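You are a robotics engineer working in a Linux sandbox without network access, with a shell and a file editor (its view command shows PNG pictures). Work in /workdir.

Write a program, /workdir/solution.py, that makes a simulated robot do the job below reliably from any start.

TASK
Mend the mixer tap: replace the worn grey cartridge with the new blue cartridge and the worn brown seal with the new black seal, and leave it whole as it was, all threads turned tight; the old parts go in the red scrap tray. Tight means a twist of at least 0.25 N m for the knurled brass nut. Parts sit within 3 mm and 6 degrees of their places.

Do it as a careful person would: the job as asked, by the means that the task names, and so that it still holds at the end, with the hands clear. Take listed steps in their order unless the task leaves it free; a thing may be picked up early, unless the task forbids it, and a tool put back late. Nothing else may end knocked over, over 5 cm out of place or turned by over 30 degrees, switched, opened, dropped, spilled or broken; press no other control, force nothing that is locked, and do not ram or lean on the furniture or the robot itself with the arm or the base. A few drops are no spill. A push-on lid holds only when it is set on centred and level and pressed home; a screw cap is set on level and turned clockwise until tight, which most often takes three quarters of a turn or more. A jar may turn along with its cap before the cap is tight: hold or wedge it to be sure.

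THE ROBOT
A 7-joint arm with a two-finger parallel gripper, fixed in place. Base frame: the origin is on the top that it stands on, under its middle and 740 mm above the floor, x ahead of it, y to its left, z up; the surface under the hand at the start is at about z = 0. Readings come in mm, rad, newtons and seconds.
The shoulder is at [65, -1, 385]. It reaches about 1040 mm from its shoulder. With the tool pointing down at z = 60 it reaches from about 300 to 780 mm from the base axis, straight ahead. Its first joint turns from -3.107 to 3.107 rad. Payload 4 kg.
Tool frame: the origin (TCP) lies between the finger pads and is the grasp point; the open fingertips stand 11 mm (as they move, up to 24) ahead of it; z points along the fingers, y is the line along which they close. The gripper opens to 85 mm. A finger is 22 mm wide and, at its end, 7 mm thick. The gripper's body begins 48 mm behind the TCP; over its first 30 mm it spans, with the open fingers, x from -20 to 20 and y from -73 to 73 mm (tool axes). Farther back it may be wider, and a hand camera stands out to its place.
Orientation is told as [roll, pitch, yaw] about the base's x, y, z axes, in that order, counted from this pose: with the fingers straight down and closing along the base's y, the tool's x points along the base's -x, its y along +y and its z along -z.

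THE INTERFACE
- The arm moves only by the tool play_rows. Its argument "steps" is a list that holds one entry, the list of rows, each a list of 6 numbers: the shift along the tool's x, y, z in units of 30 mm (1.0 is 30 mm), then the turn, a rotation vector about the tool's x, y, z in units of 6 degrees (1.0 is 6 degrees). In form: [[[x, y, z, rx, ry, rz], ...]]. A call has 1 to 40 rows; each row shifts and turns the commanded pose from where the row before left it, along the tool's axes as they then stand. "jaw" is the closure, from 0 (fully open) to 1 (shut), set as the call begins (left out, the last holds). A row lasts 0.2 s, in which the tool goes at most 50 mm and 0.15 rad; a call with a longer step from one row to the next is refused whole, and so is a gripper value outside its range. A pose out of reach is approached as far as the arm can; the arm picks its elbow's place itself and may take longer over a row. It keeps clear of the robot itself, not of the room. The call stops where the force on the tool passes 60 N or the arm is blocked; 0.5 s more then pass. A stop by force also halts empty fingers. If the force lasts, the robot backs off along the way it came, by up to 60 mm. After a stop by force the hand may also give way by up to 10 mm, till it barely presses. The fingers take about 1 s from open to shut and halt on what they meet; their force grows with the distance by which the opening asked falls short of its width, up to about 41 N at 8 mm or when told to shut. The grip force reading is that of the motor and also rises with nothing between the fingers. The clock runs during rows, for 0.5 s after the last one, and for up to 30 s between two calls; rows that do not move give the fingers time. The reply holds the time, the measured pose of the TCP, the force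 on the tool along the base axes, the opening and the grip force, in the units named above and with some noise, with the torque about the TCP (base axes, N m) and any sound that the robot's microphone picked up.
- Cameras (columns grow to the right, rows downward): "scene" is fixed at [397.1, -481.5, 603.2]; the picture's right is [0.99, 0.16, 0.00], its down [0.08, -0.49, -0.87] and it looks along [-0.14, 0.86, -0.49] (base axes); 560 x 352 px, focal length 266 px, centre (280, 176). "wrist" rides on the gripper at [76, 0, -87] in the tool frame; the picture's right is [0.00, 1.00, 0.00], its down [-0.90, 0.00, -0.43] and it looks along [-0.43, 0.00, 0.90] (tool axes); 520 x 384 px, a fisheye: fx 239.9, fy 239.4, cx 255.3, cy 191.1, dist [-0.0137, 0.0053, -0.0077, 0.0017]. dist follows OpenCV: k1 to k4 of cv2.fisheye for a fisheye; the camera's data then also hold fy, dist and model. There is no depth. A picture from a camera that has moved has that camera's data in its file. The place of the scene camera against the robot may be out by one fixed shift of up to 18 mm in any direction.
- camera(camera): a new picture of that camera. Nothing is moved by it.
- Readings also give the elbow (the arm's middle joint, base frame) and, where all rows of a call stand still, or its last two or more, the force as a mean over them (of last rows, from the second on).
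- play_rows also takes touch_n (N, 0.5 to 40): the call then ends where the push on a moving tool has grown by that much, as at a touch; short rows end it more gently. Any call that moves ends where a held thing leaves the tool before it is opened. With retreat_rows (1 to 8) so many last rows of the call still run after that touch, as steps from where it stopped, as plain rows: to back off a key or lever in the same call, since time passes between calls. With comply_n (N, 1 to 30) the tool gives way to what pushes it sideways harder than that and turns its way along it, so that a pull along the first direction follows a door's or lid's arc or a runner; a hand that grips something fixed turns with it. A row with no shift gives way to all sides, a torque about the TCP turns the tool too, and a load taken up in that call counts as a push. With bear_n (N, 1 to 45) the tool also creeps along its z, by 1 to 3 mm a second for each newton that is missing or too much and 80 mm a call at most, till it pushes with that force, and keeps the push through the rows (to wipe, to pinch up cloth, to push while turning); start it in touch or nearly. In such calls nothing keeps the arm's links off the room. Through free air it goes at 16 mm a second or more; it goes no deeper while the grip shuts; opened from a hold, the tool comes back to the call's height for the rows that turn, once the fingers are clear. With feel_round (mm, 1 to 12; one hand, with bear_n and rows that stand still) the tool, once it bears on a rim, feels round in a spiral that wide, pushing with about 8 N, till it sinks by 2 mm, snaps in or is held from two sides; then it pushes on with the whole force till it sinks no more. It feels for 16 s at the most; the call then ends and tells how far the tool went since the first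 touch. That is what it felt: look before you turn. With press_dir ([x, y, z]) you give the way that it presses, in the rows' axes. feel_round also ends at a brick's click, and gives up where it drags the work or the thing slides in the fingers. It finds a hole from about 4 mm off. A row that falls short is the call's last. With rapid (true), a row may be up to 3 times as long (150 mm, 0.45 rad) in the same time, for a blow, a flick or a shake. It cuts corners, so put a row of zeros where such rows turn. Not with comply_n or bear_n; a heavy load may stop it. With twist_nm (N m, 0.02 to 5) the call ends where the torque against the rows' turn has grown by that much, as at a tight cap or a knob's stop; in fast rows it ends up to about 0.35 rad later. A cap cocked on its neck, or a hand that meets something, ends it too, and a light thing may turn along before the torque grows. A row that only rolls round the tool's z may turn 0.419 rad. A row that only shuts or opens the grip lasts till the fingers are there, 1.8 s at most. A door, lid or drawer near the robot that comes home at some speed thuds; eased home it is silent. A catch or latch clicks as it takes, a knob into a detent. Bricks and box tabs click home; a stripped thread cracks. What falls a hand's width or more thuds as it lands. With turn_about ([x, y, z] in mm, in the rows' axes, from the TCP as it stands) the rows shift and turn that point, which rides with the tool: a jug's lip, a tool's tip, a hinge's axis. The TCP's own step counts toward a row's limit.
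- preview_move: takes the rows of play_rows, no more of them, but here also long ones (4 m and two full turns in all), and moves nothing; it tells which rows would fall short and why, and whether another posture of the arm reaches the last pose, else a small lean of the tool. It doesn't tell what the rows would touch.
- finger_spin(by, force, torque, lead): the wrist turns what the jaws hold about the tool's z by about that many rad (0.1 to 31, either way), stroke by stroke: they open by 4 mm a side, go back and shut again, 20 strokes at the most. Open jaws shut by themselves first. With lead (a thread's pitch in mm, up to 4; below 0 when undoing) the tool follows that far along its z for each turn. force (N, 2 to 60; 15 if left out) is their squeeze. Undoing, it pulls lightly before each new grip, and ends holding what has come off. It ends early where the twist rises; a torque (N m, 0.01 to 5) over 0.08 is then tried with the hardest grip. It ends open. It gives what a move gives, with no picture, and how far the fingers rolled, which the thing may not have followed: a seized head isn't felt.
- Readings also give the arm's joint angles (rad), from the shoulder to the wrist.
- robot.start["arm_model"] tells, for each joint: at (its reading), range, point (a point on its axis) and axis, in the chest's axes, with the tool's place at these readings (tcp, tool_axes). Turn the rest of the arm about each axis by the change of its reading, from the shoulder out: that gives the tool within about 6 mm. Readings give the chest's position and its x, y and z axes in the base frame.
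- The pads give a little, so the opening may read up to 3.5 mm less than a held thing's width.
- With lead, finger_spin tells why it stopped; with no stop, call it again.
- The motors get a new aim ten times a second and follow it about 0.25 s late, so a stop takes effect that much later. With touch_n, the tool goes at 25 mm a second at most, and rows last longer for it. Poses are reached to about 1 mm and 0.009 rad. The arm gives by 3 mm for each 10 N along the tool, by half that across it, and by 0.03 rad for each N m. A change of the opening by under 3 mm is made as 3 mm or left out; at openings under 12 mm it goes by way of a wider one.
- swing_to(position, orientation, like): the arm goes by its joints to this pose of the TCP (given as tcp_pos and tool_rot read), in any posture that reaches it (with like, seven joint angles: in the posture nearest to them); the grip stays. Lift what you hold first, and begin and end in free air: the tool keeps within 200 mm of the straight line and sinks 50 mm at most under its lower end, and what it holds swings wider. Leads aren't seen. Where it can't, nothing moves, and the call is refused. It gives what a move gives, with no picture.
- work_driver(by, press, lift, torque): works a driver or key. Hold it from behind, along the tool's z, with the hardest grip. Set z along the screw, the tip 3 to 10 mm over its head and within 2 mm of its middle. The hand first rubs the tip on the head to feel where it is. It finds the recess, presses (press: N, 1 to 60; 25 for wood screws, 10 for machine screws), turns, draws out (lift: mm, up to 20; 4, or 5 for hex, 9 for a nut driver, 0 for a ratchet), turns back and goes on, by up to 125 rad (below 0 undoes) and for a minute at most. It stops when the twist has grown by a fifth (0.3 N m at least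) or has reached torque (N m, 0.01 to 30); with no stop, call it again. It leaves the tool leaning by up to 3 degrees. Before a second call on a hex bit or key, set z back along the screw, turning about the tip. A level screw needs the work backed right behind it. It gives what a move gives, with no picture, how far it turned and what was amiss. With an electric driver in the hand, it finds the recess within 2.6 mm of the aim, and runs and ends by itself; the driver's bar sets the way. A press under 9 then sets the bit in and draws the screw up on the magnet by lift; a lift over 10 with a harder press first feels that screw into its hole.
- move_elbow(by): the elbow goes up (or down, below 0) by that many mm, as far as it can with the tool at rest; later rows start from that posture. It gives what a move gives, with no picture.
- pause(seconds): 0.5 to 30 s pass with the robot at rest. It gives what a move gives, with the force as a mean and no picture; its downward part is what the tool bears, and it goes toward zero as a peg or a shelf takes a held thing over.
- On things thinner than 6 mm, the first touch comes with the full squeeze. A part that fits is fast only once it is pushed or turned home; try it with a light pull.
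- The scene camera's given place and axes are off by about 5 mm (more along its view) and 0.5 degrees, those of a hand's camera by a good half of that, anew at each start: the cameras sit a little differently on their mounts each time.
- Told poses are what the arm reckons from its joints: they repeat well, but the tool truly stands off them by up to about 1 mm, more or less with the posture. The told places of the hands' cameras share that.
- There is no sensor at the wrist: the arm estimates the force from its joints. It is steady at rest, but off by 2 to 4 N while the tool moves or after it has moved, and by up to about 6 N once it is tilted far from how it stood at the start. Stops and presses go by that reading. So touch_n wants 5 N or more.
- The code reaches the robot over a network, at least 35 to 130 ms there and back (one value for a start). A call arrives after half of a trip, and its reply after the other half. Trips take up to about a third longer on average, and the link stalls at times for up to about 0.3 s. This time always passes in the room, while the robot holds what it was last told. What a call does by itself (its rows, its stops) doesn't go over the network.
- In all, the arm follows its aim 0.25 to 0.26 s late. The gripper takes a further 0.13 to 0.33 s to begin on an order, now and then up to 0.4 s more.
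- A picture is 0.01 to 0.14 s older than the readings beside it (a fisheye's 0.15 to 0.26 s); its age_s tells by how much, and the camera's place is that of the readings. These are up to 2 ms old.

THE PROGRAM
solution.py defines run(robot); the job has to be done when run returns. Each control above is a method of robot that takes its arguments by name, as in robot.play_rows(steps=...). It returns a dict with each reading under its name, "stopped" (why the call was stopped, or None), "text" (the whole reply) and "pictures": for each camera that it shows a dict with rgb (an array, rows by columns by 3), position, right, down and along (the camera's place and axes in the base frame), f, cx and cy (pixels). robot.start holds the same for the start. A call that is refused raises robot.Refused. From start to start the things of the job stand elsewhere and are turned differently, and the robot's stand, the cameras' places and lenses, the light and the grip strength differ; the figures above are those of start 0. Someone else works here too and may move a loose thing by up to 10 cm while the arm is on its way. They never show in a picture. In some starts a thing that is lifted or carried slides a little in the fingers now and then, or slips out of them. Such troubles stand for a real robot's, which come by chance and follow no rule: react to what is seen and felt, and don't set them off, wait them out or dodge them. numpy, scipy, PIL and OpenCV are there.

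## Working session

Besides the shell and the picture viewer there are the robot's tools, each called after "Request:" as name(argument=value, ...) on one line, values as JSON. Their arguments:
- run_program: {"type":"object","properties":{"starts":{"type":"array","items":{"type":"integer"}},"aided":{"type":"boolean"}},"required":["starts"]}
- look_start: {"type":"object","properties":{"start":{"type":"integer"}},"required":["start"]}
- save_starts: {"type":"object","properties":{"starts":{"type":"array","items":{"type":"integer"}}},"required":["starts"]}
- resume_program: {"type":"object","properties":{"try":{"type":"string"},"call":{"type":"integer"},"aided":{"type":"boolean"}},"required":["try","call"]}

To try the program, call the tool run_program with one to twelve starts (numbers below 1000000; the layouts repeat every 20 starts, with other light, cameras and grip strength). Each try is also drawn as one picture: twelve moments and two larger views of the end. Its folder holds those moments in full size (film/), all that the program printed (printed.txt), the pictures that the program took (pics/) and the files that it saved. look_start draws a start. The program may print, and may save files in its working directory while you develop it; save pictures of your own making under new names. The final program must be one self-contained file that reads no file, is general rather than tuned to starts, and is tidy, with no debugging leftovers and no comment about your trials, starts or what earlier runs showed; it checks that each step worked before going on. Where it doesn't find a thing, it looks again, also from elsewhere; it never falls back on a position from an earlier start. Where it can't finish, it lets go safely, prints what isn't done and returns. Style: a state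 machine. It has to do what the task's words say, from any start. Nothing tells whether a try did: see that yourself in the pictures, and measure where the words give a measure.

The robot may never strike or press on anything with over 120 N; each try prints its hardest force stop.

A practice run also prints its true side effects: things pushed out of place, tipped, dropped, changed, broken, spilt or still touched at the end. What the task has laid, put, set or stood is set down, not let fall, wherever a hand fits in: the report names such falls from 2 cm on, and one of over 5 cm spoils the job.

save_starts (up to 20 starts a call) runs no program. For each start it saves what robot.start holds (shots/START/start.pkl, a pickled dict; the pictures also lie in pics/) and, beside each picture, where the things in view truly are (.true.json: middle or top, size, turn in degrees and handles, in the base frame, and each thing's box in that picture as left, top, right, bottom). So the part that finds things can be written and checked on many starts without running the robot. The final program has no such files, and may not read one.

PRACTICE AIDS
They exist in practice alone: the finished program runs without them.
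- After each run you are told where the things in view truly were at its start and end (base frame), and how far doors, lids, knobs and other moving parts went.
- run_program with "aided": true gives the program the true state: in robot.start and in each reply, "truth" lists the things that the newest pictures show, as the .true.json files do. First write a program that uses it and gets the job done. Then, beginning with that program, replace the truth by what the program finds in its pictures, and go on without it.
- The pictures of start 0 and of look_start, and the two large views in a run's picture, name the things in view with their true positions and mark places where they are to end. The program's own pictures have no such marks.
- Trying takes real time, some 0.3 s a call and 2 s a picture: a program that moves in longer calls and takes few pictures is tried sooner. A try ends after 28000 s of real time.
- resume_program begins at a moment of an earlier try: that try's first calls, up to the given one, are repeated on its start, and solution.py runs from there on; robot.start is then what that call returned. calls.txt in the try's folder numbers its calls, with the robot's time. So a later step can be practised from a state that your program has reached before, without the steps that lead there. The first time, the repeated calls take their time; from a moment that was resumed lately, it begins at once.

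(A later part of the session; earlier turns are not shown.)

```bash
cd /workdir/dev; sed -n 268,530p p_repair.py
```

```text
        if part.pose is not None and not self.on_tap(part):
            yield self.examine(part, part.place)
        for spot in self.sightings(part, part.last_seen):
            yield self.examine(part, spot)

    def search(self, part, missed):
        """Find the part, doubting the places where a grip has missed it; the result is its views."""
        best = (0.0, None, [])
        for score, pose, views in self.findings(part):
            if score < FAINT:
                continue
            place = apply(pose, part.middle)
            if part.pose is not None and apart(place, part.place) < 6:
                score *= SURE / LIKELY
            if score > LIKELY:
                score *= 0.75 ** sum(apart(place, other) < 15 for other in missed)
                best = max(best, (score, pose, views), key=first)
            if score > SURE:
                break
        if best[1] is None:
            raise Failed(f"the {part.name} is not to be found")
        _, part.pose, views = best
        return views


# ---------------------------------------------------------------- the job

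ASIDE, SCRAP, FITTED = "set aside", "in the scrap tray", "fitted"
THREAD = 6.0            # the nut's travel on its thread
PITCH = 1.5
TIGHT = 0.35            # N m, with a margin over the 0.25 asked for
SQUASH = 11.0           # by how much a seal is squeezed; it still passes the stem then
PUSH = 15.0             # N; a push grows in such steps, so that it does not overshoot
TRIES = 15              # grips for one step


class Repair:
    """The state machine. Each state is a method that does its work and returns the next state."""

    def __init__(self, robot):
        self.arm = Arm(robot)
        self.bench = Bench(self.arm)
        handle, shroud, nut, ring, old_seal, old_cartridge, new_cartridge, new_seal = self.bench.parts
        self.nut, self.cartridges = nut, (old_cartridge, new_cartridge)
        scrapping = [(old_seal, SCRAP), (old_cartridge, SCRAP)]
        self.steps = ([(part, ASIDE) for part in (handle, shroud, nut, ring)] + scrapping
                      + [(part, FITTED) for part in (new_cartridge, new_seal, ring, nut, shroud, handle)]
                      + scrapping)
        self.covers = {new_seal: new_cartridge, ring: new_seal, nut: ring, shroud: nut}
        self.amiss = None           # a fitted part that is no longer seen in its place
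        self.placed = set()         # the parts that were set down, or pressed home, where they belong
        self.yaws = {}              # the hand's yaw as it set each part down
        self.tries = self.slides = self.presses = 0
        self.missed = []            # the places where a grip has not found the part
        self.in_vain = []           # and the tool's poses at those grips
        self.views = []
        self.seated = self.tight = False
        self.grip = self.held = self.as_gripped = None

    @property
    def part(self):
        return self.steps[0][0]

    @property
    def goal(self):
        return self.steps[0][1]

    @property
    def only_to_fasten(self):
        return self.goal == FITTED and self.seated and not self.presses

    @property
    def stuck_on_neck(self):
        """The new seal has got only part of the way down the cartridge."""
        part, bench = self.part, self.bench
        return (self.goal == FITTED and part.soft and bench.on_tap(part)
                and part.place[2] < NECK_TOP and apart(part.place, bench.tap.pose[:3, 3]) < 3)

    def run(self):
        state = self.find_tap
        while state:
            try:
                state = state()
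            except Slipped:
                state = self.recover
            except Stuck:
                state = self.try_again
            except Exception as reason:
                print(f"Stopped: {reason}.")
                state = self.report if state in (self.let_go, self.withdraw) else self.let_go

    # ------------------------------------------------------------ getting ready

    def find_tap(self):
        """Look round for the red tray, and for the tap near it."""
        arm, bench = self.arm, self.bench
        tap, tray = bench.tap, bench.scrap_tray
        arm.rise()
        bearing, twist = heading(wrist_of(arm.aim)), np.clip(arm.reply["joint angles"][6], -2.4, 2.4)

        def over(point, yaw=None):
            yaw = heading(point - SHOULDER) - math.pi + twist if yaw is None else yaw
            return leaned_into_reach(frame([*point[:2], HIGH], attitude(yaw)))

        def is_tap(pose):
            bench.yaw = heading(pose[:3, 0]) + math.pi / 2
            bench.yaw += math.pi * (abs(twist_of(over(pose[:3, 3], bench.yaw))) > 2.6)
            view = bench.look(over(apply(pose, -60 * Y), bench.yaw))
            score, pose = candidates(tap, view, [apply(pose, tap.middle * [1, 1, 0])], 35)[0]
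            tap.pose, self.views = refine(tap, [view], pose, SLIDING), [view]
            return score > 0.15 and find_dots(view, apply(bench.seat_of(self.part), DOTS), 10)[1] > 0.04

        swings = np.clip(bearing + np.array([0, -0.7, -1.4, -2.1, -1.0, 0.0, 0.7, 1.4, 2.1]), -2, 2)
        for place in [arm.aim[:3, 3], *(SHOULDER + 500 * level(swing) for swing in swings)]:
            view = bench.look(over(place))
            for _, pose in candidates(tray, view, likely_spots(tray, view)[:3], 40)[:1]:
                view = bench.look(over(pose[:3, 3]))
                score, tray.pose = candidates(tray, view, [pose[:3, 3]], 70)[0]
                if score < LIKELY:
                    continue
                spots = tray.pose[:3, 3] + grid(spread(-300, 300, 60), spread(-300, 300, 60), [0])
                patches = view.project(spots[:, None] + grid([-20, 0, 20], [-20, 0, 20], [0]))
                spots = [spot for spot, grey in zip(spots, sample(view.mask("grey"), patches).mean(1))
                         if grey > 0.3 and apart(spot, tray.place) < 300]
                if any(is_tap(pose) for _, pose in distinct(tap, candidates(tap, view, spots, 35), 3, 60)):
                    return self.measure_tap
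        raise Failed("the tap is not to be found")

    def stroke_ends(self):
        """The swings from the working yaw between which the wrist can make half a turn."""
        twist = twist_of(self.bench.over_tap(100))
        low = np.clip(twist - math.pi * (twist > 0), -2.6, 2.6 - math.pi) - twist
        return low, low + math.pi

    def measure_tap(self):
        """Look at the tap from several sides, to learn its place and that of the camera."""
        arm, bench = self.arm, self.bench
        near, far = sorted(self.stroke_ends(), key=abs)
        views = []
        for height, share in ((260, 0), (260, 0.5), (260, 1), (165, 1), (165, 0.5), (165, 0)):
            bench.travel(bench.over_tap(height, near + share * (far - near)))
            arm.raise_elbow()
            views.append(bench.look())
        bench.mount, bench.tap.pose, miss = calibrate(views, bench.tap, DOTS + self.part.seat * Z)
        if miss > 0.5:
            self.tries += 1
            if self.tries > 2:
                raise Failed("the views of the tap do not agree")
            return self.find_tap
        bench.yaw += wrap(2 * (heading(bench.tap.pose[:3, 0]) + math.pi / 2 - bench.yaw)) / 2
        self.views[0].remount(bench.mount)
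        self.views += views
        return self.survey

    def survey(self):
        """Note the spares, the trays and the free parts of the table."""
        bench = self.bench
        *fitted, cartridge, seal = bench.parts
        for part in fitted:
            part.pose = bench.seat_of(part)
        cartridge.lost_at = seal.lost_at = apply(bench.tap.pose, -150 * Y)
        bench.follow(bench.scrap_tray, self.views[1])

        def spot_best(thing, spots_in, reach):
            views = self.views[:4]
            poses = [refine(thing, views, pose, SLIDING) for view in views
                     for _, pose in distinct(thing, candidates(thing, view, spots_in(view), reach), 2, 30)]
            found = [(likeness(thing, views, pose), pose) for pose in poses]
            score, pose = max(found, key=first, default=(0.0, None))
            thing.pose = pose if score > 0.06 else None

        spot_best(cartridge, lambda view: likely_spots(cartridge, view)[:8] + TRAY_FLOOR * Z, 30)
        if cartridge.pose is not None:
            spot_best(bench.spares_tray, lambda view: [cartridge.place * [1, 1, 0]], 55)
        if bench.spares_tray.pose is not None:
            halves = apply(bench.spares_tray.pose, grid([-35, 35], [0], [TRAY_FLOOR]))
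            spot_best(seal, lambda view: halves, 35)
        bench.clutter = Chart(bench.tap.place)
        things = bench.known([bench.tap, bench.scrap_tray, bench.spares_tray, *bench.parts])
        bench.clutter.mark_clutter(self.views, things, bench.tap.pose[:3, 1])
        return self.begin_step

    # ------------------------------------------------------------ one step

    def begin_step(self):
        if not self.steps:
            return self.withdraw
        self.tries = self.slides = self.presses = 0
        self.missed, self.in_vain = [], []
        return self.locate

    def step_back(self):
        print(f"The {self.amiss.name} is no longer seen in its place.")
        self.steps.insert(0, (self.amiss, FITTED))
        self.amiss = None
        return self.begin_step

    def count_try(self):
        self.tries += 1
        if self.tries > TRIES:
            raise Failed(f"the {self.part.name} does not get {self.goal}")

    def try_again(self):
        """The hand has not got to where it was needed."""
        self.count_try()
        if self.bench.clutter is None:
            return self.find_tap
        return self.set_down if self.arm.holding else self.locate

    def is_seated(self):
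        """Look whether the part sits in its place in the tap."""
        part, bench = self.part, self.bench
        bench.travel(bench.over_tap(170))
        self.arm.raise_elbow()
        self.views = [bench.look()]
        return bench.likeness_in_tap(part, self.views[0]) > (SURE if part.shape.shiny else FAINT)

    def locate(self):
        """Find the part, and judge from where it is whether the step is done."""
        if self.amiss:
            return self.step_back
        part, bench = self.part, self.bench
        self.arm.jaws(WIDE_OPEN)
        felt_wrong = self.presses and part not in self.placed
        self.seated = bench.near_tap(part) and not felt_wrong and self.is_seated()
        if not self.seated:
            self.views = bench.search(part, self.missed)
            self.seated = offset(part.pose, bench.seat_of(part)) < 3 and tilt_of(part.pose) < 0.12
        if self.seated:
            part.pose = bench.seat_of(part)
        if self.goal == ASIDE:
            done = part.place[2] < 33 and abs(part.pose[2, 2]) > 0.7
        else:
            done = part in self.placed and (self.seated if self.goal == FITTED else bench.in_scrap_tray(part))
        if done:
            print(f"The {part.name} is {self.goal}.")
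            self.steps.pop(0)
            return self.begin_step
        self.count_try()
        if (self.only_to_fasten and part is not self.nut) or (self.stuck_on_neck and self.presses < 4):
            return self.press
        return self.take

    def plan_set_down(self, held, grip, position, taken=()):
        """The tool's poses at which the held part can be let go on the table or in the scrap tray."""
        part, bench = self.part, self.bench
        if self.goal == SCRAP:
            spots = apply(bench.scrap_tray.pose, grid(spread(-40, 40, 10), spread(-24, 24, 12), [0]))
            floor, margins = TRAY_FLOOR, (12, 5, 0)
        else:
            spots = apply(bench.tap.pose, grid(spread(-320, 320, 20), spread(-300, -40, 20), [0]))
            spots = [spot for spot in spots if 330 < apart(spot, SHOULDER) < 660]
            floor, margins = 0.0, (24, 10) if self.seated else (45, 24, 10)

        def cost_of(spot):
            x, y, _ = apply(np.linalg.inv(bench.tap.pose), spot)
            past_spout = self.seated and abs(x) < -0.7 * y
            return (apart(spot, position) + 250 * past_spout
                    + sum(10 * max(0, 70 - apart(spot, other)) for other in taken))

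        spots = [(cost_of(spot), spot) for spot in spots]
        for margin in margins:
            chart = bench.chart(part, margin)
```

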